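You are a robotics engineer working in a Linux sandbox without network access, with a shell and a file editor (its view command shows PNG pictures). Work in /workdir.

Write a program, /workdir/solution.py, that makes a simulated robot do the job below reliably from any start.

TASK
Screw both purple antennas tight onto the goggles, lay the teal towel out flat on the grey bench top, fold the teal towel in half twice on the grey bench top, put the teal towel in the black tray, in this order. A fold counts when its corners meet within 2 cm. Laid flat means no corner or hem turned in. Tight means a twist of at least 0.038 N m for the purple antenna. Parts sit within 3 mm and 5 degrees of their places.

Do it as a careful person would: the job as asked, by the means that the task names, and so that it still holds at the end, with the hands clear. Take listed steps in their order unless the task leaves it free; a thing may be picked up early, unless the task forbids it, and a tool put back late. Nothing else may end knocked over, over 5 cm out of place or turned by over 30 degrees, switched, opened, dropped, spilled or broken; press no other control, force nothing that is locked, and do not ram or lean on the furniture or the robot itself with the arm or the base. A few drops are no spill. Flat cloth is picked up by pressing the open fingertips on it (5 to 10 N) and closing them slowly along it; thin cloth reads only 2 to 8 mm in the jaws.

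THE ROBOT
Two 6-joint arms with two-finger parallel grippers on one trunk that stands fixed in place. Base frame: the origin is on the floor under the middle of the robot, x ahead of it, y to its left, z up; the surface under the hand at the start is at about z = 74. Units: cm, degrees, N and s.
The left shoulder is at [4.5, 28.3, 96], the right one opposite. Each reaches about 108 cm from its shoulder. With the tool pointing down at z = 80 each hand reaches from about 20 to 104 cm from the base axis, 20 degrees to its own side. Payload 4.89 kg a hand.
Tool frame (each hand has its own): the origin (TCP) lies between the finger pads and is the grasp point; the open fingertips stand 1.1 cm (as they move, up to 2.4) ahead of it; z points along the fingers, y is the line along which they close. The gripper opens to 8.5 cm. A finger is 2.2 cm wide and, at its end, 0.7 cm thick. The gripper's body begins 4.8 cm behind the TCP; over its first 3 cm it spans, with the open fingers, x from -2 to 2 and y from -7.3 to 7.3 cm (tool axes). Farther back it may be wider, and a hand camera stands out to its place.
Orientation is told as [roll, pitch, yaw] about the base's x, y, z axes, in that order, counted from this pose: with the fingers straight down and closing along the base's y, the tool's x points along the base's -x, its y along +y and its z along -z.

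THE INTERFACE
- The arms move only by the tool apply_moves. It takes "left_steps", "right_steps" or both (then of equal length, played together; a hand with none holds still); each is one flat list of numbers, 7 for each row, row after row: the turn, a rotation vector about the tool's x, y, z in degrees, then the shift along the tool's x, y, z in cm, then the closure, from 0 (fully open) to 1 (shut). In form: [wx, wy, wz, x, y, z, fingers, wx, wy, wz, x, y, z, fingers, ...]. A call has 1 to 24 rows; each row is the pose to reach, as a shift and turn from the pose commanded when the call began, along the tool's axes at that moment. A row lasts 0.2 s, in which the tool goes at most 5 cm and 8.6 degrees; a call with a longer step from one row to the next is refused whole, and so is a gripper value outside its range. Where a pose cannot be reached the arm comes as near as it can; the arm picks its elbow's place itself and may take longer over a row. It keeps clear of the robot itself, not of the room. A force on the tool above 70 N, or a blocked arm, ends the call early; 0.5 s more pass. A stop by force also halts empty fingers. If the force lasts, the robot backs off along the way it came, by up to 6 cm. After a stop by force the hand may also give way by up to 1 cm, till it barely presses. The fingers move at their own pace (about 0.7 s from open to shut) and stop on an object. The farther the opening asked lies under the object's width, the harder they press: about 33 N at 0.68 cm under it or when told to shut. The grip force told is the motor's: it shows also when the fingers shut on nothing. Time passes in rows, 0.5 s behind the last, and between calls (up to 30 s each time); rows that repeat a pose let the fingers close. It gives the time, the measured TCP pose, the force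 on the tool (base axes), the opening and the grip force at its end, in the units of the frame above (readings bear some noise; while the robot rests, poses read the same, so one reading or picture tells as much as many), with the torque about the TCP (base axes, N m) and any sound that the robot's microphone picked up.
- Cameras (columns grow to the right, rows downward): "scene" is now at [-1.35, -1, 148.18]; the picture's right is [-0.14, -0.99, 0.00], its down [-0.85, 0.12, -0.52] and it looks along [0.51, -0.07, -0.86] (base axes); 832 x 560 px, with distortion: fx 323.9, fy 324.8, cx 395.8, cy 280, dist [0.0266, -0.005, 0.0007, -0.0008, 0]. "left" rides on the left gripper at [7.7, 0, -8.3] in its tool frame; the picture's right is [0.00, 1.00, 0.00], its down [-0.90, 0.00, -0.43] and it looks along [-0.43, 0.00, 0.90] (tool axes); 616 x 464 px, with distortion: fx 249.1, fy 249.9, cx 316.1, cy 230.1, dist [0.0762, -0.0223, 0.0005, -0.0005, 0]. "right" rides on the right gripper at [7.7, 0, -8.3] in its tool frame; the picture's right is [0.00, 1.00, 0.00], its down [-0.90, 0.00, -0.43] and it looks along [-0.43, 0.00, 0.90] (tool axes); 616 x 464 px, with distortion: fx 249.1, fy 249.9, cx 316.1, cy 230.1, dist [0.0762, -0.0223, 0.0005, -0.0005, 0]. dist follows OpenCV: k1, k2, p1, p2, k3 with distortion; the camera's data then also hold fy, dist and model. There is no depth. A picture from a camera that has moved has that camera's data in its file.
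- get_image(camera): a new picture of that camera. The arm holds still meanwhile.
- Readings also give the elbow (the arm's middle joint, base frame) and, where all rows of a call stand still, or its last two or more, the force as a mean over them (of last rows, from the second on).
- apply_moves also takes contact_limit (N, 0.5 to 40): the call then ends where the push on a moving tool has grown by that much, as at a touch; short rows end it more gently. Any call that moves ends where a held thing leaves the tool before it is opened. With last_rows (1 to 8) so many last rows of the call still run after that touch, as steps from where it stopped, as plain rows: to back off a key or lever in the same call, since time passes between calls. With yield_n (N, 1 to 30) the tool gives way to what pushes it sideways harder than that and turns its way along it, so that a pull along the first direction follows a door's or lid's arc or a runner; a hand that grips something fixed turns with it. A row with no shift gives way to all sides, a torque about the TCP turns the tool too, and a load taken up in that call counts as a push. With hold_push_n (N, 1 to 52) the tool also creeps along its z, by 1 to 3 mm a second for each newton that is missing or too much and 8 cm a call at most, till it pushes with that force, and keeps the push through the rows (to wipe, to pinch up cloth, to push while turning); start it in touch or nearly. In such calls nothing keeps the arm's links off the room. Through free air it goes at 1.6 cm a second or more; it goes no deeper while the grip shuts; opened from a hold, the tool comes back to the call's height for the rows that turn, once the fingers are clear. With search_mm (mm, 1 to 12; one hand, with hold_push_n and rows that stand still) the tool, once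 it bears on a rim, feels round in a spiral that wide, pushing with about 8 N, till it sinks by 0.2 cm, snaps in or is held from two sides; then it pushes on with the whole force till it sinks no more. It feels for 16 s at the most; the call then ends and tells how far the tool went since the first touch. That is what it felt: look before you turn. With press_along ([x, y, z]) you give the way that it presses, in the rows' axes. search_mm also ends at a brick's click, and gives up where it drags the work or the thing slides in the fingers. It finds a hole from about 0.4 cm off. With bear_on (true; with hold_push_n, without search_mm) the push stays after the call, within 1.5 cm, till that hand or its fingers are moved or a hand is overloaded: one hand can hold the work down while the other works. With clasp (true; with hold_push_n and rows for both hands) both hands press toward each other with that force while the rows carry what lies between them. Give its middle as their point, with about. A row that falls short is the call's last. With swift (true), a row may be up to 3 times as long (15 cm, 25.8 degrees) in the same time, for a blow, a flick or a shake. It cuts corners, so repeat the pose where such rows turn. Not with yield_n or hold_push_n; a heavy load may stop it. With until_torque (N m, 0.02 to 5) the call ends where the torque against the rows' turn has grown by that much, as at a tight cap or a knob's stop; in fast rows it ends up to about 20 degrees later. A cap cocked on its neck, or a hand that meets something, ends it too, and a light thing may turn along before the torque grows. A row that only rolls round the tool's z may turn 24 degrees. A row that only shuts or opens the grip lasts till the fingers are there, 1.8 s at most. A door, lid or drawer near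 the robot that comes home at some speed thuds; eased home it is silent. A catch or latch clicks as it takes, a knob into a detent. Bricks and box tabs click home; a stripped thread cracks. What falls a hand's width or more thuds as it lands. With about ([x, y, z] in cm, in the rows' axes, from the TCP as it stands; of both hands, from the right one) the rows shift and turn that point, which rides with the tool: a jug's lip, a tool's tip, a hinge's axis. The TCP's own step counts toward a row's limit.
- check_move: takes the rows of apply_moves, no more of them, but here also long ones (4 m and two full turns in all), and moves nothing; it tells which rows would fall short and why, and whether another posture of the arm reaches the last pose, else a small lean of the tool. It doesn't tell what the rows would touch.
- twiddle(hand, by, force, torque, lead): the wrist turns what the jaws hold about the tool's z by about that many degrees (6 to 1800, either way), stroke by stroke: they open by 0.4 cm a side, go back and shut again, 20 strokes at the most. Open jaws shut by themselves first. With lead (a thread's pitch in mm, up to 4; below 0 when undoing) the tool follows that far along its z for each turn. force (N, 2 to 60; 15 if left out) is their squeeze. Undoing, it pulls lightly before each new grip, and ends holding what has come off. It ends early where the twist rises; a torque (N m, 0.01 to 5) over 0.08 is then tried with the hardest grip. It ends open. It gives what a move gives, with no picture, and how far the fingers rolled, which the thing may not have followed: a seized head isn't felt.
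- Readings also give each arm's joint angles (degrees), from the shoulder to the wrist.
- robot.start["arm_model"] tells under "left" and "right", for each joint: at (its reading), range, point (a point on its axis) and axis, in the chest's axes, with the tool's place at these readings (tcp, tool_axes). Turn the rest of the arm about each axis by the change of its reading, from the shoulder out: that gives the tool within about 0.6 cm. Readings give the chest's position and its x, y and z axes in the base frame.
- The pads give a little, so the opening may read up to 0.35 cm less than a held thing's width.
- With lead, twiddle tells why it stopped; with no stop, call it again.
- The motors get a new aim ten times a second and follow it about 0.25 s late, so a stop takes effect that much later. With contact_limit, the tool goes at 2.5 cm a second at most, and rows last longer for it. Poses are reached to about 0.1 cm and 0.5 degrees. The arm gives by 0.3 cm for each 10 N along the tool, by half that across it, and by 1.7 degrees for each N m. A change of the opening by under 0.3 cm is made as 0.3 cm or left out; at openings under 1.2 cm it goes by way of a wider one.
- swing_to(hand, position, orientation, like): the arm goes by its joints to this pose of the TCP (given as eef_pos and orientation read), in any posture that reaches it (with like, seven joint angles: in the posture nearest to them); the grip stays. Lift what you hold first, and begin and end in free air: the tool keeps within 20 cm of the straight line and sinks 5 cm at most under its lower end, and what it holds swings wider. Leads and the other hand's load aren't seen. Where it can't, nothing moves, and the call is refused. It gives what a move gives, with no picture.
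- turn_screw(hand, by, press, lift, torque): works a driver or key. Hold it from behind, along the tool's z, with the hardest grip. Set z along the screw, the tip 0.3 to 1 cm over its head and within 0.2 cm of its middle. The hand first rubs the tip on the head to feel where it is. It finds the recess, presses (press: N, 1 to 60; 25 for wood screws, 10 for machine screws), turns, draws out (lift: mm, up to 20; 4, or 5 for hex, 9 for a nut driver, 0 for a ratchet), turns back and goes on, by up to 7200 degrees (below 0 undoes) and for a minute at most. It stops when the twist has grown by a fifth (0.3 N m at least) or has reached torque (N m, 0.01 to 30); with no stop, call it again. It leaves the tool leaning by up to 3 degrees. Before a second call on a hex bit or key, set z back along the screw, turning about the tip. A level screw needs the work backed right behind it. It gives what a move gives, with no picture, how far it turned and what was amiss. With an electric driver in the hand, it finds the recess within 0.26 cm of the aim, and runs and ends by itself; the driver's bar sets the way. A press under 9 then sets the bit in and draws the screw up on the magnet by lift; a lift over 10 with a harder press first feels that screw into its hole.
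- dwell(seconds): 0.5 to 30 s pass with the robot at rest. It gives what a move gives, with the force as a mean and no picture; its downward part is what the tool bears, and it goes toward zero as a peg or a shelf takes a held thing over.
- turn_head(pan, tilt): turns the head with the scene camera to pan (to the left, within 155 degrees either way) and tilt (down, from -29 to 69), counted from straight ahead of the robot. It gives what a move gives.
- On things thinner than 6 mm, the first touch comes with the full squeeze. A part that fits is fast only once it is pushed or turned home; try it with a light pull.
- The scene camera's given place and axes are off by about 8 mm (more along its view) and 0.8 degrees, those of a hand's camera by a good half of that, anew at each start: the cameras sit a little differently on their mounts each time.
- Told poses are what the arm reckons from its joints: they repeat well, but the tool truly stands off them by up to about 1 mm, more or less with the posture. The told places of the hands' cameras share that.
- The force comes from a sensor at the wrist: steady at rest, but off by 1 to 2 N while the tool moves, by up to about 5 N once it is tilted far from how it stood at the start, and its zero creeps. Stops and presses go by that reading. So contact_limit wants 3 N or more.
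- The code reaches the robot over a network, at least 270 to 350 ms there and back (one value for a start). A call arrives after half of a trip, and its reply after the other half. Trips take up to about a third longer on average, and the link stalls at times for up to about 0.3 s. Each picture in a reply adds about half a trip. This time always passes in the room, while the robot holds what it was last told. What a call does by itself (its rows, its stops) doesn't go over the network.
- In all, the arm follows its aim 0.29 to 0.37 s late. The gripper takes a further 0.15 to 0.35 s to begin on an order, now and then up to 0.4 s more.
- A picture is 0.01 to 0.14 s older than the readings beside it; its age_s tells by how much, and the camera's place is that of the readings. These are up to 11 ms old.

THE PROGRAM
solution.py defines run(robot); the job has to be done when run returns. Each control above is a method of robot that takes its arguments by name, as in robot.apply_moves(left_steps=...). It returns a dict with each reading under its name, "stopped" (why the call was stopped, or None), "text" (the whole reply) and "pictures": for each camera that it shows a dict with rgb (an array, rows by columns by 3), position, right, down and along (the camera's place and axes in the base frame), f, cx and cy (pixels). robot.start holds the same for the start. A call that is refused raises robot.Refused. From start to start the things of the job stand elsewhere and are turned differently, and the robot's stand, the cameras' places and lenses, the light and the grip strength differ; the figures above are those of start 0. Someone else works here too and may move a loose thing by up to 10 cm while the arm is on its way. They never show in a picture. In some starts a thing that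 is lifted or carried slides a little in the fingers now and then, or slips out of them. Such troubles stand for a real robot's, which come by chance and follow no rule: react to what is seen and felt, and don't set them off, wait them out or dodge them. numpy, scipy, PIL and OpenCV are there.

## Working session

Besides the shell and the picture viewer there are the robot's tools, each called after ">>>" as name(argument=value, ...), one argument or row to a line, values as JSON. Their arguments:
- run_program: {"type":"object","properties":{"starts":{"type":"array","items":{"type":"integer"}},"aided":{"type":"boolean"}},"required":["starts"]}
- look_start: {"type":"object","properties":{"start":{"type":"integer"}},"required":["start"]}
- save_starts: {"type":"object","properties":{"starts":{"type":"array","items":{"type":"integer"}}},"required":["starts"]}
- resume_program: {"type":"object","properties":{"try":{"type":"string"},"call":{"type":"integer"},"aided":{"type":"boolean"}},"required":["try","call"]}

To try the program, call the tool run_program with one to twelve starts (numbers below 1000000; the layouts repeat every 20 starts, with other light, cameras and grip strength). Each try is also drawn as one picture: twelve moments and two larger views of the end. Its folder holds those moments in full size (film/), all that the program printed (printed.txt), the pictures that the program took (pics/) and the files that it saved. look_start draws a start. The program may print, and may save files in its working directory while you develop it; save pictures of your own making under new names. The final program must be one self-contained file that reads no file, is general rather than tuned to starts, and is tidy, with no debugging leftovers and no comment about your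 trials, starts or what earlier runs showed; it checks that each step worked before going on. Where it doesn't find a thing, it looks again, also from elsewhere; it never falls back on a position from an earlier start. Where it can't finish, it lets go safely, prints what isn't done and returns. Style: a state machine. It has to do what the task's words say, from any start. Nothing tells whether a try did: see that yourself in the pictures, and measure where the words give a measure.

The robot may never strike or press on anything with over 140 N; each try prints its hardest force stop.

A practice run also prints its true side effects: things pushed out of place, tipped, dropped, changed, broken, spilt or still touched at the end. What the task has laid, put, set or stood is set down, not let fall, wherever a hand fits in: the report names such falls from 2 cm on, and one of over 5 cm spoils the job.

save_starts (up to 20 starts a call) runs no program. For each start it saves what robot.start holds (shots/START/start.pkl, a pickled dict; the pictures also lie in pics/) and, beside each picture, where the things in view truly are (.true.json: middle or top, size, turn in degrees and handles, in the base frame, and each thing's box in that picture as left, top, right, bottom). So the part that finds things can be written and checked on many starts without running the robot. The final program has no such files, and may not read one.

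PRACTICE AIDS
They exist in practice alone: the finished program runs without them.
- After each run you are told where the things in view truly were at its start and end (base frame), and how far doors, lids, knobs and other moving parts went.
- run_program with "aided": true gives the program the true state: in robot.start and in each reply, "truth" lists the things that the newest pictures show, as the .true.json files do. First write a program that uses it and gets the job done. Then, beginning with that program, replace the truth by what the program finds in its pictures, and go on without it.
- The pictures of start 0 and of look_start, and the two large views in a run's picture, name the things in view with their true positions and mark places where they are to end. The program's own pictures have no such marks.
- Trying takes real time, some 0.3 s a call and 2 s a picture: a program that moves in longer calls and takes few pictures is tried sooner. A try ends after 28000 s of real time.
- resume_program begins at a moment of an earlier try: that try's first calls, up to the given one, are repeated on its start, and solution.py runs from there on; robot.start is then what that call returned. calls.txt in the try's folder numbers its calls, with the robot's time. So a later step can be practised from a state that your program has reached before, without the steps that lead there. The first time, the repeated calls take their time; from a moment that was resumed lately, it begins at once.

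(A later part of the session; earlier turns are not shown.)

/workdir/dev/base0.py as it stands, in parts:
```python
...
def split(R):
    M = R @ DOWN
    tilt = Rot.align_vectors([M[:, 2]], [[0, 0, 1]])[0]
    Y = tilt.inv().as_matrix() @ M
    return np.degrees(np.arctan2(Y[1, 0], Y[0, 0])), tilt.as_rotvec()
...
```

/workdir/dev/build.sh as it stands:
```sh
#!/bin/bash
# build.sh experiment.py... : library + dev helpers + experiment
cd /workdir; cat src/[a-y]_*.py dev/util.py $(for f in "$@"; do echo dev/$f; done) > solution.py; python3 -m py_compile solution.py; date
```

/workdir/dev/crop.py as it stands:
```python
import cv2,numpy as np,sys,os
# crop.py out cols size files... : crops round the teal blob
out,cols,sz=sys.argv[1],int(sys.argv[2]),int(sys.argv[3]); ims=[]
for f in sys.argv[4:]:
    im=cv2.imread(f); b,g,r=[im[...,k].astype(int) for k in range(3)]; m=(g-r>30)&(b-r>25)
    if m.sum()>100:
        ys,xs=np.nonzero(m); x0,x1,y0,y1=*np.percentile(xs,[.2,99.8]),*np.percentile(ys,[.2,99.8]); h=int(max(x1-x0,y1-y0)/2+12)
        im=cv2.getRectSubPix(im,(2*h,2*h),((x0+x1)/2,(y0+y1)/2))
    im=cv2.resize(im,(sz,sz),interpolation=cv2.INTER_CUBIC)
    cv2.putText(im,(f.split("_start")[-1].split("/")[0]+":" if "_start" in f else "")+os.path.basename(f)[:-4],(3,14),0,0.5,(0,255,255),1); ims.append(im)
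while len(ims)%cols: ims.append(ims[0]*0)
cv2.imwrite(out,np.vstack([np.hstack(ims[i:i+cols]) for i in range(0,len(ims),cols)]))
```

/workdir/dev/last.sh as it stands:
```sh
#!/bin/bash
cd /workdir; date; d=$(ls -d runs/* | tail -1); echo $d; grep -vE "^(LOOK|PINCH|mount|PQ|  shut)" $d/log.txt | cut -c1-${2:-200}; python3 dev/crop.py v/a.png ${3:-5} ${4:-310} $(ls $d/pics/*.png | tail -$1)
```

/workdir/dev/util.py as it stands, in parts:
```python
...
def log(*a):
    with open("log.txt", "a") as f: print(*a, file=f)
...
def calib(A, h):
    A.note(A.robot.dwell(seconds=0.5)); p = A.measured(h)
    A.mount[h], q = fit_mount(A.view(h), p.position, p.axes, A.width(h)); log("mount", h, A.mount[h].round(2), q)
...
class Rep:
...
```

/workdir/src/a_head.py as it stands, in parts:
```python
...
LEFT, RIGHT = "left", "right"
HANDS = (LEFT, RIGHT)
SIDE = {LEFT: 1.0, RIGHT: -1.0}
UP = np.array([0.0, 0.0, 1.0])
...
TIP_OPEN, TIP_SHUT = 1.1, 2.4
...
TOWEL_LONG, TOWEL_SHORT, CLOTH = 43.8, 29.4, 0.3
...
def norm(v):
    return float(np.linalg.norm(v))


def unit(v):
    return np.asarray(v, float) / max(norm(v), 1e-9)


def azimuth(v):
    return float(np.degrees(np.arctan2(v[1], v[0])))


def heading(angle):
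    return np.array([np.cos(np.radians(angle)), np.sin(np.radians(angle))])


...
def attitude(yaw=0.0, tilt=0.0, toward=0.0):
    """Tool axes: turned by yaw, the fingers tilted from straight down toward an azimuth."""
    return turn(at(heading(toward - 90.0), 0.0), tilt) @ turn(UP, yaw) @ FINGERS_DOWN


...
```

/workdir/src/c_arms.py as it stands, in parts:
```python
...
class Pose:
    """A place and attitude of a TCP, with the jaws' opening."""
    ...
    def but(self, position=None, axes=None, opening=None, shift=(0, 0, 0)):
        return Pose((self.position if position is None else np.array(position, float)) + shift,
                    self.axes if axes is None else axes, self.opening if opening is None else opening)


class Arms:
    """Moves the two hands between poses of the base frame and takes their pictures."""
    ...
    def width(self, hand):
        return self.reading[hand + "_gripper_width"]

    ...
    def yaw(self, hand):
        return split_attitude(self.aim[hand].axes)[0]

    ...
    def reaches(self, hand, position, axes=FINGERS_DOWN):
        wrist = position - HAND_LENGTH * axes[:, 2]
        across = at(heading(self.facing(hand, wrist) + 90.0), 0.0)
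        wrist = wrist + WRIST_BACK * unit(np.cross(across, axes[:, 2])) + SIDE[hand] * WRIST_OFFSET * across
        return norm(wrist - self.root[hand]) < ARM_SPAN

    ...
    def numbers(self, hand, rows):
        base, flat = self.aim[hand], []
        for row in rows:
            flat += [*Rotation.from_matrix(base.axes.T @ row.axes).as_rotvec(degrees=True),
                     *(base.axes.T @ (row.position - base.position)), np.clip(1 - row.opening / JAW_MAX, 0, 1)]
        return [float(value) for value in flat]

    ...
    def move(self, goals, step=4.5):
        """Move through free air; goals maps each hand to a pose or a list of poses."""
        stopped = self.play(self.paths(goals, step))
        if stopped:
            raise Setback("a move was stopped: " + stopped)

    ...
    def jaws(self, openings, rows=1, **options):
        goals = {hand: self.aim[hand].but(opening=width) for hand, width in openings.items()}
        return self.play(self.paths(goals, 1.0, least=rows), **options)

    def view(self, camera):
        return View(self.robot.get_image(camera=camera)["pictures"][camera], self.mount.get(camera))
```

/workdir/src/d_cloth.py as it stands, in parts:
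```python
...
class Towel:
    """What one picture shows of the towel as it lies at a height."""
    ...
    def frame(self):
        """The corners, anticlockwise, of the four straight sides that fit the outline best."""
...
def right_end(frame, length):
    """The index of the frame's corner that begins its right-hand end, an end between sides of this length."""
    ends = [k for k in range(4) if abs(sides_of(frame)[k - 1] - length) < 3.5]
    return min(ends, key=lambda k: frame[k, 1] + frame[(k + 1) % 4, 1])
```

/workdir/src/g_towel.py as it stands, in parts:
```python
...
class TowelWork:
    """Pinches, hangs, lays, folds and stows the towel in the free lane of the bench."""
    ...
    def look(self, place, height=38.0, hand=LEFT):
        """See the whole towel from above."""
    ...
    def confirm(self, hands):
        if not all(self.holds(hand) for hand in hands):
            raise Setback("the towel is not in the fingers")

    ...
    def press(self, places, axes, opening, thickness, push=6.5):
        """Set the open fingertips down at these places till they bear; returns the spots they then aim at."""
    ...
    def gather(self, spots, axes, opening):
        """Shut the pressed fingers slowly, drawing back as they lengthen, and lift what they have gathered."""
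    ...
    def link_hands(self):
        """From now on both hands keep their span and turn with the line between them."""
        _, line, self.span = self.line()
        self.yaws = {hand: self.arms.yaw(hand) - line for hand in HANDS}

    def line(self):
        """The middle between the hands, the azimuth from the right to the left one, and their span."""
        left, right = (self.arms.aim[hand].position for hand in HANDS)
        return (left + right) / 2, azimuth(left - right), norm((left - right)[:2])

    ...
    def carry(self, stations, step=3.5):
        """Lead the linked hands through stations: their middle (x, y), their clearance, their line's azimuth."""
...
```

```bash
cd /workdir; cat > dev/t4.py <<'E'
import glob,re,ast,numpy as np,sys
for f in sorted(glob.glob('runs/01[0-3]_*/log.txt')):
    L=open(f).read().split('\n'); out=[]
    for i,l in enumerate(L):
        if l.startswith('STATE 1') or l.startswith('STATE 2'):
            m=re.search(r'\(\[\[.*',L[i-1])
            if m: c=np.array(ast.literal_eval(m.group(0))[0]); out.append((l[:7],c))
    if len(out)>=2:
        c=out[-1][1]; c1=out[0][1]; g=sorted(np.linalg.norm(c1[i,:2]-c1[j,:2]) for i in range(4) for j in range(i))[:2]
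        print(f[5:17],'f1 gaps',np.round(g,1),'f2',(c-np.append(c[np.argmin(c[:,2]),:2],74)).round(1).tolist())
E
python3 dev/t4.py
```

```text
011_start0/l f1 gaps [0.8 1. ] f2 [[0.0, 0.0, 0.3], [-2.5, 0.4, 1.9], [-2.4, 1.3, 0.8], [-4.2, 0.9, 0.3]]
011_start1/l f1 gaps [1.1 1.6] f2 [[2.3, 1.1, 0.9], [0.0, 0.0, 0.3], [4.7, 1.2, 0.3], [1.8, 0.9, 2.3]]
011_start17/ f1 gaps [0.6 0.8] f2 [[-2.8, -0.5, 1.5], [0.0, 0.0, 0.3], [-4.5, -0.9, 0.5], [-2.8, -0.3, 0.8]]
011_start6/l f1 gaps [0.7 3.4] f2 [[0.5, -2.8, 1.4], [0.0, 0.0, 0.3], [2.4, -17.8, 0.3], [11.0, -9.7, 2.2]]
011_start7/l f1 gaps [0.7 0.8] f2 [[2.1, 2.2, 1.8], [4.6, 3.1, 0.6], [0.0, 0.0, 0.3], [1.4, 1.4, 0.9]]
011_start8/l f1 gaps [1.  1.1] f2 [[0.0, 0.0, 0.3], [3.1, 0.9, 2.0], [4.2, 1.0, 3.5], [4.2, 0.5, 0.3]]
011_start9/l f1 gaps [0.9 1.9] f2 [[0.0, 0.0, 0.3], [1.6, 0.0, 0.9], [1.5, 2.2, 0.9], [6.0, 2.7, 1.2]]
012_start17/ f1 gaps [0.4 1. ] f2 [[0.1, 0.6, 1.8], [0.0, 0.0, 0.3], [-1.4, 0.0, 0.8], [-0.7, 0.2, 1.4]]
012_start19/ f1 gaps [0.6 1.5] f2 [[-2.3, -1.1, 2.2], [0.0, 0.0, 0.3], [-4.2, -3.9, 0.5], [-3.6, -0.9, 0.8]]
012_start2/l f1 gaps [0.8 1.1] f2 [[1.1, -0.1, 1.0], [0.0, 0.0, 0.3], [3.7, 0.4, 0.3], [1.4, -0.4, 2.0]]
012_start9/l f1 gaps [0.9 1.2] f2 [[0.8, 0.6, 1.9], [3.0, 1.8, 0.4], [0.0, 0.0, 0.3], [1.1, 0.0, 1.1]]
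013_start0/l f1 gaps [1.2 1.6] f2 [[0.0, 0.0, 0.3], [1.1, -0.3, 2.3], [0.9, -0.1, 1.1], [-1.0, -2.1, 0.3]]
013_start1/l f1 gaps [0.6 1. ] f2 [[0.0, 0.0, 0.3], [1.3, 0.0, 1.0], [1.6, 0.1, 2.5], [3.4, -0.4, 0.3]]
013_start12/ f1 gaps [0.6 0.9] f2 [[1.5, -0.6, 1.3], [0.0, 0.0, 0.3], [4.0, 1.6, 0.3], [0.8, 0.4, 1.7]]
013_start14/ f1 gaps [0.1 0.8] f2 [[3.4, -0.1, 0.3], [2.0, 0.7, 2.4], [1.5, 0.5, 2.0], [0.0, 0.0, 0.2]]
013_start2/l f1 gaps [0.5 1. ] f2 [[1.7, 0.5, 1.6], [4.1, 1.3, 0.4], [0.0, 0.0, -0.8], [1.3, 0.5, 0.9]]
013_start7/l f1 gaps [0.4 1.2] f2 [[-3.4, -0.5, 1.4], [0.0, 0.0, 0.3], [-5.3, -0.9, 0.3], [-3.9, -0.7, 0.8]]
013_start8/l f1 gaps [0.4 0.9] f2 [[-1.2, 0.0, 1.8], [0.0, 0.0, 0.3], [-3.1, -0.2, 0.4], [-1.5, 0.0, 1.2]]
013_start9/l f1 gaps [0.3 0.8] f2 [[-1.4, -0.3, 1.7], [0.0, 0.0, 0.3], [-3.1, -0.7, 0.6], [-1.6, -0.4, 1.1]]
```

```bash
cd /workdir; cat > dev/pick.py <<'E'
import sys,glob,json,os,re
# pick.py run starts marker offset : picture of the look that precedes a STATE line
for s in sys.argv[2].split(','):
    d=f'/workdir/runs/{sys.argv[1]}_start{s}'
    fs=[f for f in sorted(glob.glob(d+'/pics/*_left.png'),key=lambda f:int(os.path.basename(f).split('_')[0])) if not os.path.basename(f).startswith('000')][1:]
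    def z(f):
        j=json.load(open(f[:-4]+'.json')); j=j['camera'] if isinstance(j.get('camera'),dict) else j; return j['position'][2]
    fs=[f for f in fs if z(f)>115]
    st=[l for l in open(d+'/log.txt') if l.startswith('STATE')]
    idx=[i for i,l in enumerate(st) if l.startswith(sys.argv[3])]
    print(fs[idx[0]-len(st)] if idx else '/workdir/v/black.png')
E
python3 dev/crop.py v/a.png 4 380 $(python3 dev/pick.py 029 0,1,2,4,6,7,8,9,12,14,17,19 "STATE 1")
```

```text
(no output)
```

View /workdir/v/a.png

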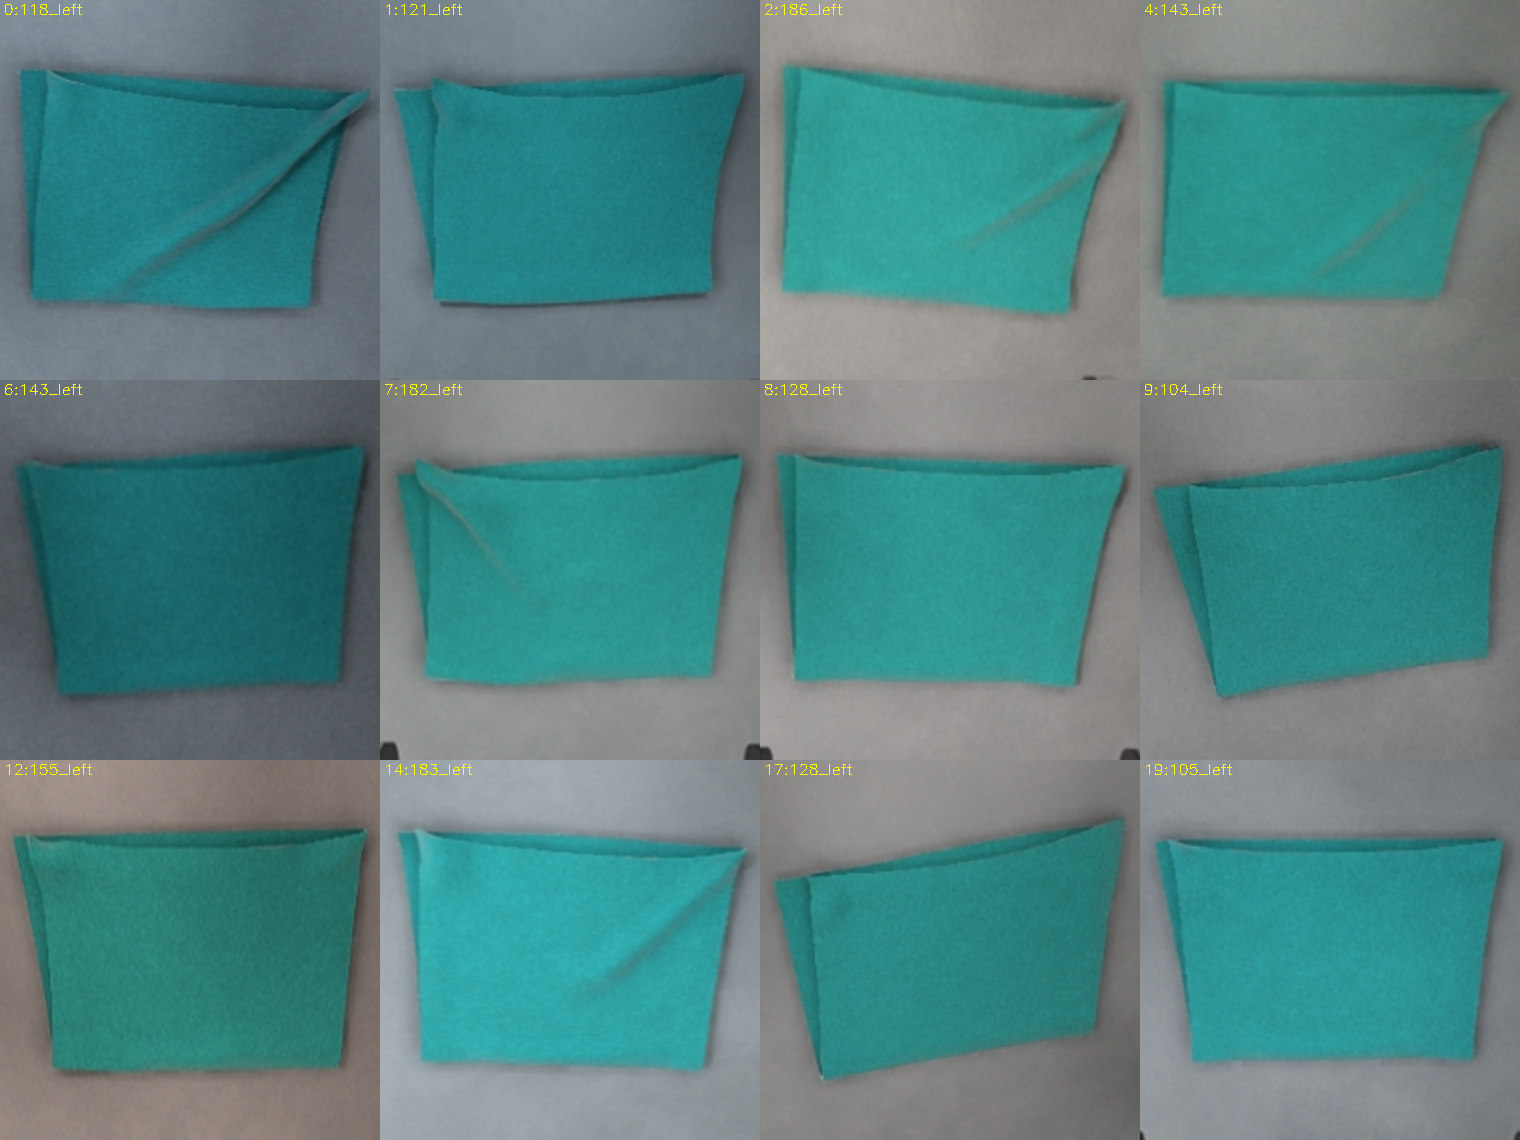

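```bash
cd /workdir; tail -n +1 runs/029_start8/calls.txt | awk '{print}' | sed -n '88,100p' | cut -c1-100; grep -n "STATE 1" runs/029_start8/log.txt; cat > dev/f3.py <<'E'
def fold_middle(W, frame, lean=50, shift=0.0, opening=8.5, deep=(3.0, 1.8), x_end=52.0, pics=True, path=((18, 13.5), (12, 8.5), (4, 3.5), (0, 2.2))):
    arms, site = W.arms, W.site
    k = right_end(frame, TOWEL_SHORT)
    near, far = (frame[k] + frame[k - 1]) / 2, (frame[(k + 1) % 4] + frame[(k + 2) % 4]) / 2
    across = unit(far - near); way = heading(azimuth(across) + 90)
    rep = W.rep = Rep(arms, frame[k - 1], way, across); rep("START")
    places = {LEFT: near + deep[0] * across + shift * way, RIGHT: far - deep[1] * across + shift * way}
    axes = {LEFT: attitude(azimuth(across)), RIGHT: attitude(azimuth(across) + 180)}
    W.gather(W.press(places, axes, opening, 3 * CLOTH), axes, opening); rep("GRIP"); log("  widths", [arms.width(h) for h in HANDS])
    W.confirm(HANDS); W.link_hands(); middle, line, span = W.line(); y = middle[1]
    W.carry([(middle[:2], 16, line), ((x_end + path[0][0], y), 17, 90)])
    rep.o, rep.w, rep.a = np.array([x_end + 12, y + span / 2 + deep[0]]), np.array([1.0, 0]), np.array([0, -1.0]); rep("HANG")
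    if pics: arms.view("scene")
    yaws = {h: arms.yaw(h) for h in HANDS}
    def poses(run, z):
        out = {}
        for h in HANDS:
            ax = attitude(yaws[h], lean, 0); out[h] = Pose(np.array([x_end + run, y + SIDE[h] * span / 2, site.z + z]) - TIP_SHUT * ax[:, 2], ax, 0)
        return out
    for s in path:
        arms.move(poses(*s), step=2.5); rep("  %s" % (s,))
    if pics: arms.view(LEFT); arms.view("scene")
    arms.jaws(dict.fromkeys(HANDS, 3.0), rows=3); rep("OPEN")
    arms.move({h: [arms.aim[h].but(shift=-6 * arms.aim[h].axes[:, 2]), arms.aim[h].but(shift=-6 * arms.aim[h].axes[:, 2] + 10 * UP)] for h in HANDS}, step=2.5); rep("FOLD2")
    return np.array([x_end + 5, y])
E
cat > dev/e20.py <<'E'
class S: z = 74.0; parking = {LEFT: (42, 50), RIGHT: (45, -30)}; near = 37; right = 4.2; tray = np.array([48.9, -41.8]); tray_heading = 0.0
def run(robot):
    A = Arms(robot); W = TowelWork(A, S); calib(A, LEFT); calib(A, RIGHT)
    f = Towel(A.view(LEFT), 74.6).frame()
    t = W.look(fold_middle(W, f, x_end=55))
E
dev/build.sh f3.py e20.py
```

```text
88 177.9 s apply_moves
89 179.3 s apply_moves
90 183.8 s apply_moves
91 185.0 s apply_moves
92 186.2 s apply_moves
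93 187.4 s apply_moves
94 188.6 s apply_moves
95 194.5 s apply_moves
96 194.8 s get_image
97 195.4 s get_image
98 198.6 s apply_moves
99 201.0 s apply_moves
100 202.6 s apply_moves
43:STATE 1 t 205 sides [21.9 30.  21.4 30.2] misfit 0.5 creased 0.0 area 655 []
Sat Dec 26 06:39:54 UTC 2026
```

```bash
cd /workdir; sed -n '100,104p' runs/029_start8/calls.txt
```

```text
100 202.6 s apply_moves
101 205.4 s apply_moves
102 205.8 s get_image
103 210.6 s apply_moves
104 210.9 s get_image
```

>>> resume_program(
  try="029_start8",
  call=101,
  aided=true,
)

```text
start 8: the program ran to its end; ended at 254 s after 25 calls; force stops 1, the hardest at 70 N; side effects: none; picture: runs/030_start8/film.png
truly, at the start (base frame, cm): video goggles middle [43.9, -14.4, 76.6], turned 91.0 degrees; purple antenna middle [68.0, -19.1, 74.8], turned -11.0 degrees; purple antenna middle [59.5, -23.6, 75.4], turned 4.0 degrees; teal towel middle [51.7, 3.7, 76.6], its own corners [[50.4, 6.2, 74.3], [44.9, -5.7, 74.4], [57.4, -6.0, 78.8], [44.0, 16.4, 74.3]], 24% lying open; grey bench top top [64.9, 26.0, 74.0], turned -90.0 degrees; black tray top [48.9, -41.8, 74.4], turned -90.0 degrees; black tray middle [48.9, -41.8, 75.7], turned -90.0 degrees; antenna holder middle [60.7, -17.4, 74.9], turned -88.0 degrees
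truly, at the end (base frame, cm): video goggles middle [43.9, -14.4, 76.6], turned 91.0 degrees; purple antenna middle [68.0, -19.1, 74.8], turned -11.0 degrees; purple antenna middle [59.5, -23.6, 75.4], turned 4.0 degrees; teal towel middle [59.3, 18.4, 75.1], its own corners [[62.6, 29.8, 74.3], [66.7, 28.6, 76.0], [67.0, 28.7, 74.7], [66.6, 29.4, 74.3]], 28% lying open; grey bench top top [64.9, 26.0, 74.0], turned -90.0 degrees; black tray top [48.9, -41.8, 74.4], turned -90.0 degrees; black tray middle [48.9, -41.8, 75.7], turned -90.0 degrees; antenna holder middle [60.7, -17.4, 74.9], turned -88.0 degrees
```

```bash
cd /workdir; dev/last.sh 4 200 4 380
```

```text
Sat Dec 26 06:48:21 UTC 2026
runs/030_start8
START C(-0.4 0.2 0.3) D(0.1 0.2 1.1) B(-28.3 0.1 0.9) A(-30.1 0.2 0.3) max 30.2 (0.51, 75.6) F 0.6
  press ['0.90 0.3', '0.90 2.3']
  press ['0.59 3.0', '0.69 4.3']
  press ['0.42 5.2', '0.58 5.5']
GRIP C(-4.2 0.2 0.3) D(-4.0 0.2 1.0) B(-24.1 -0.3 0.9) A(-25.8 -0.2 0.3) max 21.7 (0.38, 79.9) F 1.5
  widths [1.12, 1.07]
HANG C(6.2 -0.1 5.3) D(7.0 0.4 5.5) B(3.9 -0.6 7.8) A(4.7 -0.2 5.3) max 3.3 (0.11, 94.0) F 0.6
  (18, 13.5) C(8.0 0.4 2.2) D(8.5 0.7 3.4) B(5.6 -0.8 3.8) A(6.2 -0.5 1.8) max 3.3 (0.12, 89.8) F 2.6
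  (12, 8.5) C(5.5 0.5 0.6) D(7.0 0.4 0.6) B(0.8 -0.8 0.3) A(4.8 -0.4 0.3) max 6.3 (0.16, 84.8) F 2.8
  (4, 3.5) C(3.7 0.3 0.7) D(3.5 0.4 1.9) B(-0.7 -0.8 0.3) A(3.3 -0.4 0.3) max 4.5 (0.24, 79.9) F 2.6
  (0, 2.2) C(-0.1 0.2 0.7) D(-0.4 0.3 2.0) B(-4.4 -0.9 0.3) A(-0.4 -0.6 0.3) max 4.4 (0.26, 78.5) F 2.9
OPEN C(0.0 0.2 0.7) D(-0.3 0.3 2.0) B(-4.4 -0.9 0.3) A(-0.4 -0.5 0.3) max 4.5 (0.27, 78.7) F 3.1
FOLD2 C(0.0 0.2 0.7) D(-0.3 0.3 2.0) B(-4.4 -0.9 0.3) A(-0.4 -0.5 0.3) max 4.5 (0.28, 77.8) F 3.6
```

View /workdir/v/a.png

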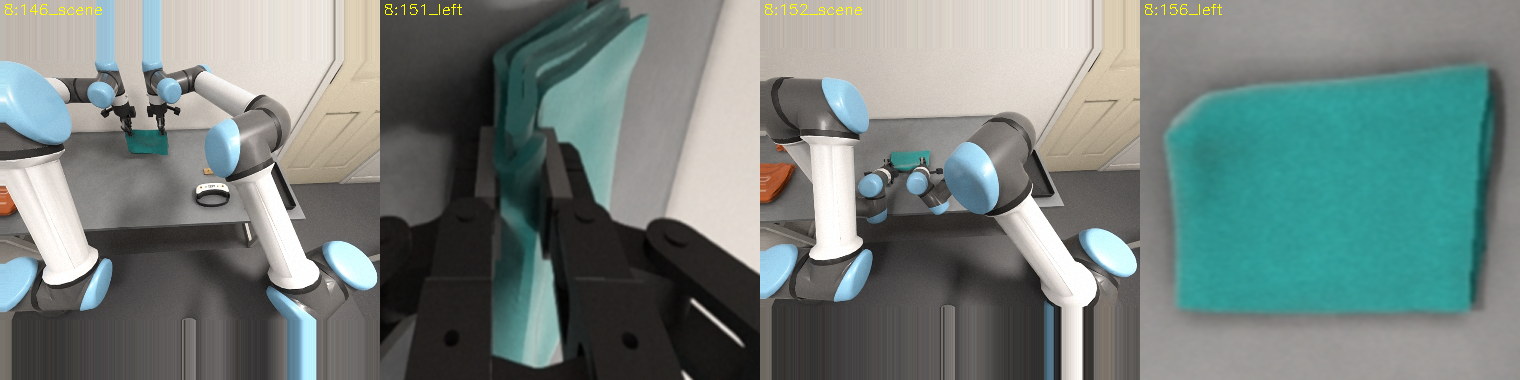

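```bash
cd /workdir; cat > dev/t5.py <<'E'
import glob,re,ast,numpy as np,sys
for f in sorted(glob.glob('runs/01[8]_*/log.txt'))+sorted(glob.glob('runs/029_*/log.txt')):
    L=open(f).read().split('\n'); out=[]
    for i,l in enumerate(L):
        if l.startswith('STATE'):
            m=re.search(r'\(\[\[.*',L[i-1])
            if m:
                T=ast.literal_eval(m.group(0)); c=np.array(T[0])
                if T[1]>0.9 or l.startswith('STATE 1'): out.append(l[6]+' %.2f '%T[1]+' '.join('%.1f'%np.linalg.norm(c[k]-c[(k+1)%4]) for k in range(4)))
    print(f[5:17],L[0][8:28],' | '.join(out))
E
python3 dev/t5.py; grep -h TAUT runs/029_*/log.txt | grep -E "TAUT 2" | cut -c1-90
```

```text
018_start0/l 8 mode 0 toe 20 37.0 
018_start1/l 5 mode 1 toe 35 37.0 0 0.91 26.2 43.8 29.5 41.7 | 0 0.91 26.2 43.8 29.5 41.7
018_start12/ 10 mode 2 toe 20 37. 0 0.98 29.5 43.8 29.0 42.1 | 0 0.97 29.2 42.3 29.3 43.1 | 0 0.98 29.4 43.8 29.0 42.6 | 1 0.50 28.9 0.9 29.6 2.0
018_start14/ 1 mode 1 toe 20 44.2 0 0.94 25.1 42.2 29.3 39.9 | 0 0.97 29.0 42.9 28.5 43.6 | 1 0.49 28.5 2.7 29.7 2.0
018_start17/ 2 mode 2 toe 20 37.0 0 0.97 29.0 42.2 29.2 43.5 | 0 0.98 29.4 43.9 29.3 42.3 | 1 0.49 29.8 2.1 28.5 0.7
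018_start19/ 10 mode 2 toe 20 44. 0 0.96 29.0 43.8 28.8 42.1 | 0 0.96 28.3 43.7 28.9 42.3 | 1 0.50 28.7 1.0 29.4 1.9
018_start2/l 4 mode 0 toe 35 39.2 0 0.97 29.0 43.7 28.6 42.2
018_start4/l 4 mode 0 toe 35 39.2 0 0.95 24.9 42.5 28.8 41.0 | 0 0.96 28.3 42.2 28.3 43.5 | 1 0.49 27.9 3.4 29.6 3.2
018_start6/l 3 mode 1 toe 20 37.0 
018_start7/l 11 mode 1 toe 20 37. 0 0.97 29.4 43.9 29.1 42.2 | 0 0.99 29.1 42.6 29.2 43.8 | 1 0.51 28.9 0.7 29.7 2.0
018_start8/l 7 mode 1 toe 35 37.0 0 0.99 29.6 43.8 28.8 42.7 | 1 0.51 29.2 0.7 29.5 0.7
018_start9/l 9 mode 1 toe 20 37.0 0 0.96 28.9 43.7 28.6 42.4 | 0 0.98 29.6 42.9 28.5 42.8 | 1 0.51 28.6 1.1 29.6 1.7
029_start0/l 8 {'delta': 0.6, 'sl 0 0.96 29.1 42.3 28.1 43.6 | 0 0.99 29.3 43.7 29.0 42.6 | 1 0.50 27.4 2.4 29.3 2.6 | 1 0.50 27.4 2.4 29.4 2.8
029_start1/l 5 {'delta': 0.6, 'sl 0 0.97 29.5 42.3 28.0 43.5 | 1 0.51 29.5 4.8 27.1 1.7
029_start12/ 10 {'delta': 0.6, 's 0 0.97 28.7 43.7 29.2 42.7 | 1 0.51 29.6 1.0 28.2 1.8 | 1 0.49 29.7 1.0 28.4 1.7
029_start14/ 1 {'delta': 0.6, 'sl 0 0.96 27.9 42.0 29.1 43.4 | 0 0.95 28.7 43.8 28.3 41.6 | 0 0.98 29.4 42.8 29.1 43.9 | 1 0.50 28.1 1.9 29.7 1.6
029_start17/ 2 {'delta': 0.6, 'sl 0 0.99 29.0 42.6 29.2 43.6 | 1 0.52 29.8 3.6 28.5 1.9 | 1 0.52 29.6 3.6 28.2 1.8
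029_start19/ 10 {'delta': 0.6, 's 0 0.97 28.9 43.7 28.9 42.3 | 1 0.52 28.6 0.8 29.7 1.6
029_start2/l 4 {'delta': 0.6, 'sl 0 0.92 27.5 43.6 28.8 40.6 | 0 0.98 29.1 43.1 29.1 43.8 | 1 0.51 29.8 0.6 28.1 1.6
029_start4/l 4 {'delta': 0.6, 'sl 0 0.95 26.1 41.9 29.1 39.6 | 0 0.96 28.3 41.7 28.8 43.4 | 0 0.97 29.1 43.8 29.1 42.8 | 1 0.51 28.6 1.3 29.6 1.8
029_start6/l 3 {'delta': 0.6, 'sl 0 0.96 29.2 43.7 28.4 42.5 | 0 0.99 29.3 42.6 29.1 43.8 | 0 0.98 29.3 43.8 29.3 42.8 | 1 0.52 28.5 0.9 29.3 1.6 | 1 0.50 28.6 0.9 29.5 1.5
029_start7/l 11 {'delta': 0.6, 's 0 0.97 29.1 42.3 28.7 43.4 | 0 0.99 29.4 43.7 29.2 42.3 | 1 0.50 29.6 2.6 27.7 0.6
029_start8/l 7 {'delta': 0.6, 'sl 0 0.97 29.4 43.8 29.1 42.4 | 0 0.99 29.1 42.7 29.5 43.6 | 1 0.51 28.4 0.9 29.7 1.9
029_start9/l 9 {'delta': 0.6, 'sl 0 0.99 29.4 43.7 28.8 42.6 | 1 0.53 28.5 2.0 29.8 3.4
TAUT 28.0 -> 27.9 [0.8 2. ] [0.55, 0.2]
TAUT 26.7 -> 27.1 [0.2 1.2 3. ] [0.36, 0.32]
TAUT 28.1 -> 28.5 [-0.1 -0.   1.2] [0.39, 0.23]
TAUT 27.9 -> 28.3 [0.9 0.8 2.1] [0.21, 0.23]
TAUT 27.3 -> 27.7 [0.2 1.2 2.4] [0.25, 0.2]
TAUT 28.0 -> 28.9 [0.6 0.6 1.4 3.5] [0.2, 0.28]
TAUT 28.2 -> 28.1 [-0.2  1.2] [0.32, 0.24]
TAUT 28.1 -> 28.5 [-0.1  0.8  2.2] [0.21, 0.21]
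TAUT 28.2 -> 28.6 [0.2 1.1 2.2] [0.24, 0.39]
TAUT 27.5 -> 27.4 [0.6 1.7] [0.33, 0.45]
TAUT 28.0 -> 28.9 [0.2 0.  0.7 1.9] [0.45, 0.47]
TAUT 27.6 -> 27.5 [0.6 1.7] [0.24, 0.24]
```

```bash
cd /workdir; for s in 1 9 17 0 8; do echo "== $s"; grep -B4 -A2 "^UNDER" runs/029_start$s/log.txt | grep -v press | sed -e "s/array(//g; s/, /,/g; s/\(\.[0-9]\)[0-9]*/\1/g"| cut -c1-190; done; grep -h "^PQ" runs/029_*/log.txt | awk '{print $2,$3,$4,$5,"w",$9, $11, $13,$15}' | sort | awk '$2>0 || $6<0.15' ; grep -h "^PQ" runs/029_*/log.txt | wc -l; grep -A8 "^FOLD2" runs/029_start12/log.txt | grep STOP | cut -c1-1200 | tr '|' '\n' | grep -iE "right_eef|right_ori|short"
```

```text
== 1
PQ left 0 1 0.6 ang 90 w 0.4 along -1.5 lat -0.0 z -2.5 t 169.7
PQ right 0 1 0.6 ang 90 w 0.3 along -0.2 lat -0.0 z -1.1 t 169.7
TAUT 26.7 -> 27.1 [0.2 1.2 3. ] [0.3,0.3]
UNDER {'left': [53.4 ,30.4]),'right': [53.9, 1.0])} ([[53.3,30.6,74.3],[53.8,0.9,74.6],[59.5,2.0,83.9],[58.5,30.1,82.3]],0.5,84.3)
LOOK [63.6 16.6] ([[52.7,30.3,74.3],[53.8,0.8,74.5],[52.7,5.0,76.5],[52.8,32.0,74.3]],0.5,76.5)
STATE 1 t 198 sides [30.7 21.9 29.7 21.7] misfit 0.8 creased 2.4 area 657 []
== 9
PQ left 0 1 0.6 ang 90 w 0.2 along -1.1 lat 0.1 z -1.5 t 139.0
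PQ right 0 1 0.6 ang 90 w 0.2 along 0.4 lat 0.0 z -2.1 t 139.0
TAUT 27.6 -> 27.5 [0.6 1.7] [0.2,0.2]
UNDER {'left': [49.6,28.4]),'right': [52.1,-0.8])} ([[59.7,3.2,82.8],[58.7,31.2,83.5],[49.4,28.5,74.3],[52.3,-1.2,74.3]],0.5,83.7)
LOOK [61.7 15. ] ([[52.1,2.0,74.9],[48.8,30.3,74.4],[48.7,28.3,74.3],[52.5,-1.3,74.3]],0.5,76.0)
STATE 1 t 163 sides [32.1 21.9 30.1 21. ] misfit 0.6 creased 1.6 area 664 []
== 17
PQ left 0 1 0.6 ang 90 w 0.2 along -1.1 lat -0.2 z -3.4 t 181.3
PQ right 0 1 0.6 ang 90 w 0.2 along 0.4 lat 0.0 z -1.0 t 181.3
TAUT 27.3 -> 27.7 [0.2 1.2 2.4] [0.2,0.2]
UNDER {'left': [49.1,25.3]),'right': [52.9 ,-3.7])} ([[48.8,25.3,74.3],[53.0,-4.1,74.4],[59.8,2.1,83.9],[58.4,30.5,81.9]],0.5,84.1)
LOOK [61.5 12.4] ([[48.8,25.3,74.3],[53.0,-4.2,74.3],[52.5,-1.0,75.8],[48.1,27.1,74.3]],0.5,76.0)
STATE 1 t 207 sides [31.9 21.7 30.4 20.5] misfit 0.4 creased 2.3 area 654 []
== 0
PQ left 0 1 0.6 ang 90 w 0.5 along -0.8 lat -0.1 z -1.0 t 163.3
PQ right 0 1 0.6 ang 90 w 0.2 along -0.0 lat -0.0 z -1.8 t 163.3
TAUT 28.0 -> 27.9 [0.8 2. ] [0.5,0.2]
UNDER {'left': [49.4,36.9]),'right': [47.5, 8.1])} ([[54.6,33.7,84.1],[55.2,5.4,83.2],[47.2,8.0,75.1],[49.3,37.2,74.3]],0.5,84.4)
LOOK [58.7 22.2] ([[49.0,37.7,76.8],[47.3,10.4,75.2],[47.2,8.0,75.1],[49.1,37.2,74.3]],0.5,77.0)
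STATE 1 t 188 sides [21.9 30.2 21.5 29.4] misfit 1.6 creased 12.6 area 646 []
== 8
PQ left 0 1 0.6 ang 90 w 0.5 along -0.6 lat -0.1 z -2.2 t 179.3
PQ right 0 1 0.6 ang 90 w 0.5 along -0.2 lat -0.1 z -2.2 t 179.3
TAUT 28.0 -> 28.9 [0.2 0.  0.7 1.9] [0.4,0.4]
UNDER {'left': [51.6,32.4]),'right': [50.5 , 3.2])} ([[59.6,1.6,83.1],[59.2,30.6,82.9],[51.6,32.7,74.3],[50.5,3.1,74.3]],0.5,83.5)
LOOK [61.9 18. ] ([[50.3,4.8,74.9],[51.4,33.2,75.1],[51.4,32.7,74.3],[50.3,3.0,74.3]],0.5,75.6)
STATE 1 t 205 sides [21.9 30.  21.4 30.2] misfit 0.5 creased 0.0 area 655 []
left 0 1 0.6 w 0.00 1.3 2.0 -2.2
left 1 1 0.6 w 0.52 -0.2 0.1 0.4
129
STOP the arm fell short t: 327.0 
 right_eef_pos: [56.24, 34.5, 86.2] 
 right_orientation: [-0.3, -0.3, 87.3] 
 right hand out of reach, approached as far as the arm can: row 16 (row 16: joint 3 at its end (1 is at the shoulder); short by 2.7 cm and 3.0 degrees) 
```

```bash
cd /workdir; cat > dev/e18.py <<'E'
def run(robot):
    A = Arms(robot)
    def chk(L, R):
        r = robot.check_move(left_steps=A.numbers(LEFT, L), right_steps=A.numbers(RIGHT, R))["text"]
        return "ok" if "every row" in r else r[:1] + ":" + r.split("(")[1][:34]
    def col(x, y, yaw, tilt=0, toward=0):
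        ax = attitude(yaw, tilt, toward); return [Pose(np.array([x, y, z]) - 1.5 * ax[:, 2], ax, 8.5) for z in (95, 83, 74.3)]
    for gap in (25.5, 17.5):
        for near in (39, 46, 52):
            for y in (-4, 5, 15, 25, 34):
                tilt = next((t for t in range(0, 50, 5) if A.reaches(RIGHT, np.array([near + gap, y, 84]) - 1.5 * attitude(180, t, 0)[:, 2], attitude(180, t, 0))), 50)
                log(gap, near, y, "| Lnear tilt", tilt, chk(col(near, y, 0), col(near + gap, y, 180, tilt)), "| Rnear", chk(col(near + gap, y, 170), col(near, y, 0)))
    for lean in (45, 55):
        for y in (0, 15, 34):
            out = []
            for x in (42, 45, 48, 51):
                out.append(chk([Pose((60, y + 9, 95), attitude(-90), 0)] + col(x, y + 9, -90, lean, 0)[1:2] + [col(x, y + 9, -90, lean, 0)[2].but(shift=2 * UP)], [Pose((60, y - 9, 95), attitude(90), 0)] + col(x, y - 9, 90, lean, 0)[1:2] + [col(x, y - 9, 90, lean, 0)[2].but(shift=2 * UP)]))
            log("lean", lean, y, out)
E
dev/build.sh e18.py
```

```text
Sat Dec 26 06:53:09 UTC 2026
```

>>> run_program(
  starts=[0],
)

```text
start 0: the program ran to its end; ended at 28 s after 85 calls; force stops 0; side effects: none; picture: runs/031_start0/film.png
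truly, at the start (base frame, cm): video goggles middle [31.5, -10.3, 76.6], turned 123.0 degrees; purple antenna middle [56.8, -22.8, 74.8], turned 45.0 degrees; purple antenna middle [51.7, -28.4, 74.8], turned 152.0 degrees; teal towel middle [47.5, 4.2, 76.1], its own corners [[45.8, 6.1, 74.3], [38.9, -5.5, 74.7], [64.9, 5.4, 74.3], [40.1, 15.3, 75.2]], 32% lying open; grey bench top top [54.9, 26.0, 74.0], turned -90.0 degrees; black tray top [38.9, -41.8, 74.4], turned -90.0 degrees; antenna holder middle [48.9, -19.0, 74.9], turned -90.0 degrees; black tray middle [38.9, -41.8, 75.7], turned -90.0 degrees
truly, at the end (base frame, cm): video goggles middle [31.5, -10.3, 76.6], turned 123.0 degrees; purple antenna middle [56.8, -22.8, 74.8], turned 45.0 degrees; purple antenna middle [51.7, -28.4, 74.8], turned 152.0 degrees; teal towel middle [47.5, 4.2, 76.1], its own corners [[45.8, 6.1, 74.3], [38.9, -5.5, 74.7], [64.9, 5.4, 74.3], [40.1, 15.3, 75.2]], 32% lying open; grey bench top top [54.9, 26.0, 74.0], turned -90.0 degrees; black tray top [38.9, -41.8, 74.4], turned -90.0 degrees; antenna holder middle [48.9, -19.0, 74.9], turned -90.0 degrees; black tray middle [38.9, -41.8, 75.7], turned -90.0 degrees
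```

```bash
cd /workdir; cut -c1-200 runs/031_start0/log.txt
```

```text
25.5 39 -4 | Lnear tilt 0 ok | Rnear l:row 1: joint 6 at its end 
25.5 39 5 | Lnear tilt 0 ok | Rnear l:row 1: joint 6 at its end 
25.5 39 15 | Lnear tilt 0 ok | Rnear l:row 1: joint 6 at its end 
25.5 39 25 | Lnear tilt 0 ok | Rnear ok
25.5 39 34 | Lnear tilt 25 ok | Rnear ok
25.5 46 -4 | Lnear tilt 0 ok | Rnear l:row 1: joint 6 at its end 
25.5 46 5 | Lnear tilt 0 ok | Rnear l:row 1: joint 6 at its end 
25.5 46 15 | Lnear tilt 0 ok | Rnear l:row 1: joint 6 at its end 
25.5 46 25 | Lnear tilt 15 ok | Rnear ok
25.5 46 34 | Lnear tilt 50 l:row 2: the arm would meet the othe | Rnear ok
25.5 52 -4 | Lnear tilt 0 ok | Rnear l:row 1: joint 6 at its end 
25.5 52 5 | Lnear tilt 0 ok | Rnear l:row 1: joint 6 at its end 
25.5 52 15 | Lnear tilt 5 r:row 1: joint 3 at its end  | Rnear l:row 1: joint 6 at its end 
25.5 52 25 | Lnear tilt 30 ok | Rnear ok
25.5 52 34 | Lnear tilt 50 l:row 2: the arm would meet the othe | Rnear ok
17.5 39 -4 | Lnear tilt 0 l:row 1: the arm would meet the othe | Rnear l:row 1: joint 6 at its end 
17.5 39 5 | Lnear tilt 0 ok | Rnear l:row 1: joint 6 at its end 
17.5 39 15 | Lnear tilt 0 ok | Rnear l:row 1: joint 6 at its end 
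17.5 39 25 | Lnear tilt 0 ok | Rnear l:row 2: the arm would meet the othe
17.5 39 34 | Lnear tilt 10 ok | Rnear l:row 2: the arm would meet the othe
17.5 46 -4 | Lnear tilt 0 l:row 1: the arm would meet the othe | Rnear l:row 1: joint 6 at its end 
17.5 46 5 | Lnear tilt 0 ok | Rnear l:row 1: joint 6 at its end 
17.5 46 15 | Lnear tilt 0 ok | Rnear l:row 1: joint 6 at its end 
17.5 46 25 | Lnear tilt 0 ok | Rnear l:row 2: the arm would meet the othe
17.5 46 34 | Lnear tilt 25 r:row 1: the arm would meet the othe | Rnear l:row 2: the arm would meet the othe
17.5 52 -4 | Lnear tilt 0 l:row 1: the arm would meet the othe | Rnear l:row 1: joint 6 at its end 
17.5 52 5 | Lnear tilt 0 ok | Rnear l:row 1: joint 6 at its end 
17.5 52 15 | Lnear tilt 0 ok | Rnear l:row 1: the arm would meet the othe
17.5 52 25 | Lnear tilt 10 ok | Rnear l:row 2: the arm would meet the othe
17.5 52 34 | Lnear tilt 40 r:row 1: the arm would meet the othe | Rnear l:row 2: the arm would meet the othe
lean 45 0 ['ok', 'ok', 'ok', 'ok']
lean 45 15 ['l:row 3: the arm would meet the robo', 'ok', 'ok', 'ok']
lean 45 34 ['l:row 2: the arm would meet the robo', 'l:row 2: the arm would meet the robo', 'l:row 2: the arm would meet the robo', 'ok']
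lean 55 0 ['l:row 3: the arm would meet the robo', 'l:row 3: the arm would meet the robo', 'ok', 'ok']
lean 55 15 ['l:row 2: the arm would meet the robo', 'l:row 3: the arm would meet the robo', 'l:row 3: the arm would meet the robo', 'ok']
lean 55 34 ['l:row 2: the arm would meet the robo', 'l:row 2: the arm would meet the robo', 'l:row 2: the arm would meet the robo', 'l:row 2: the arm would meet the robo']
```

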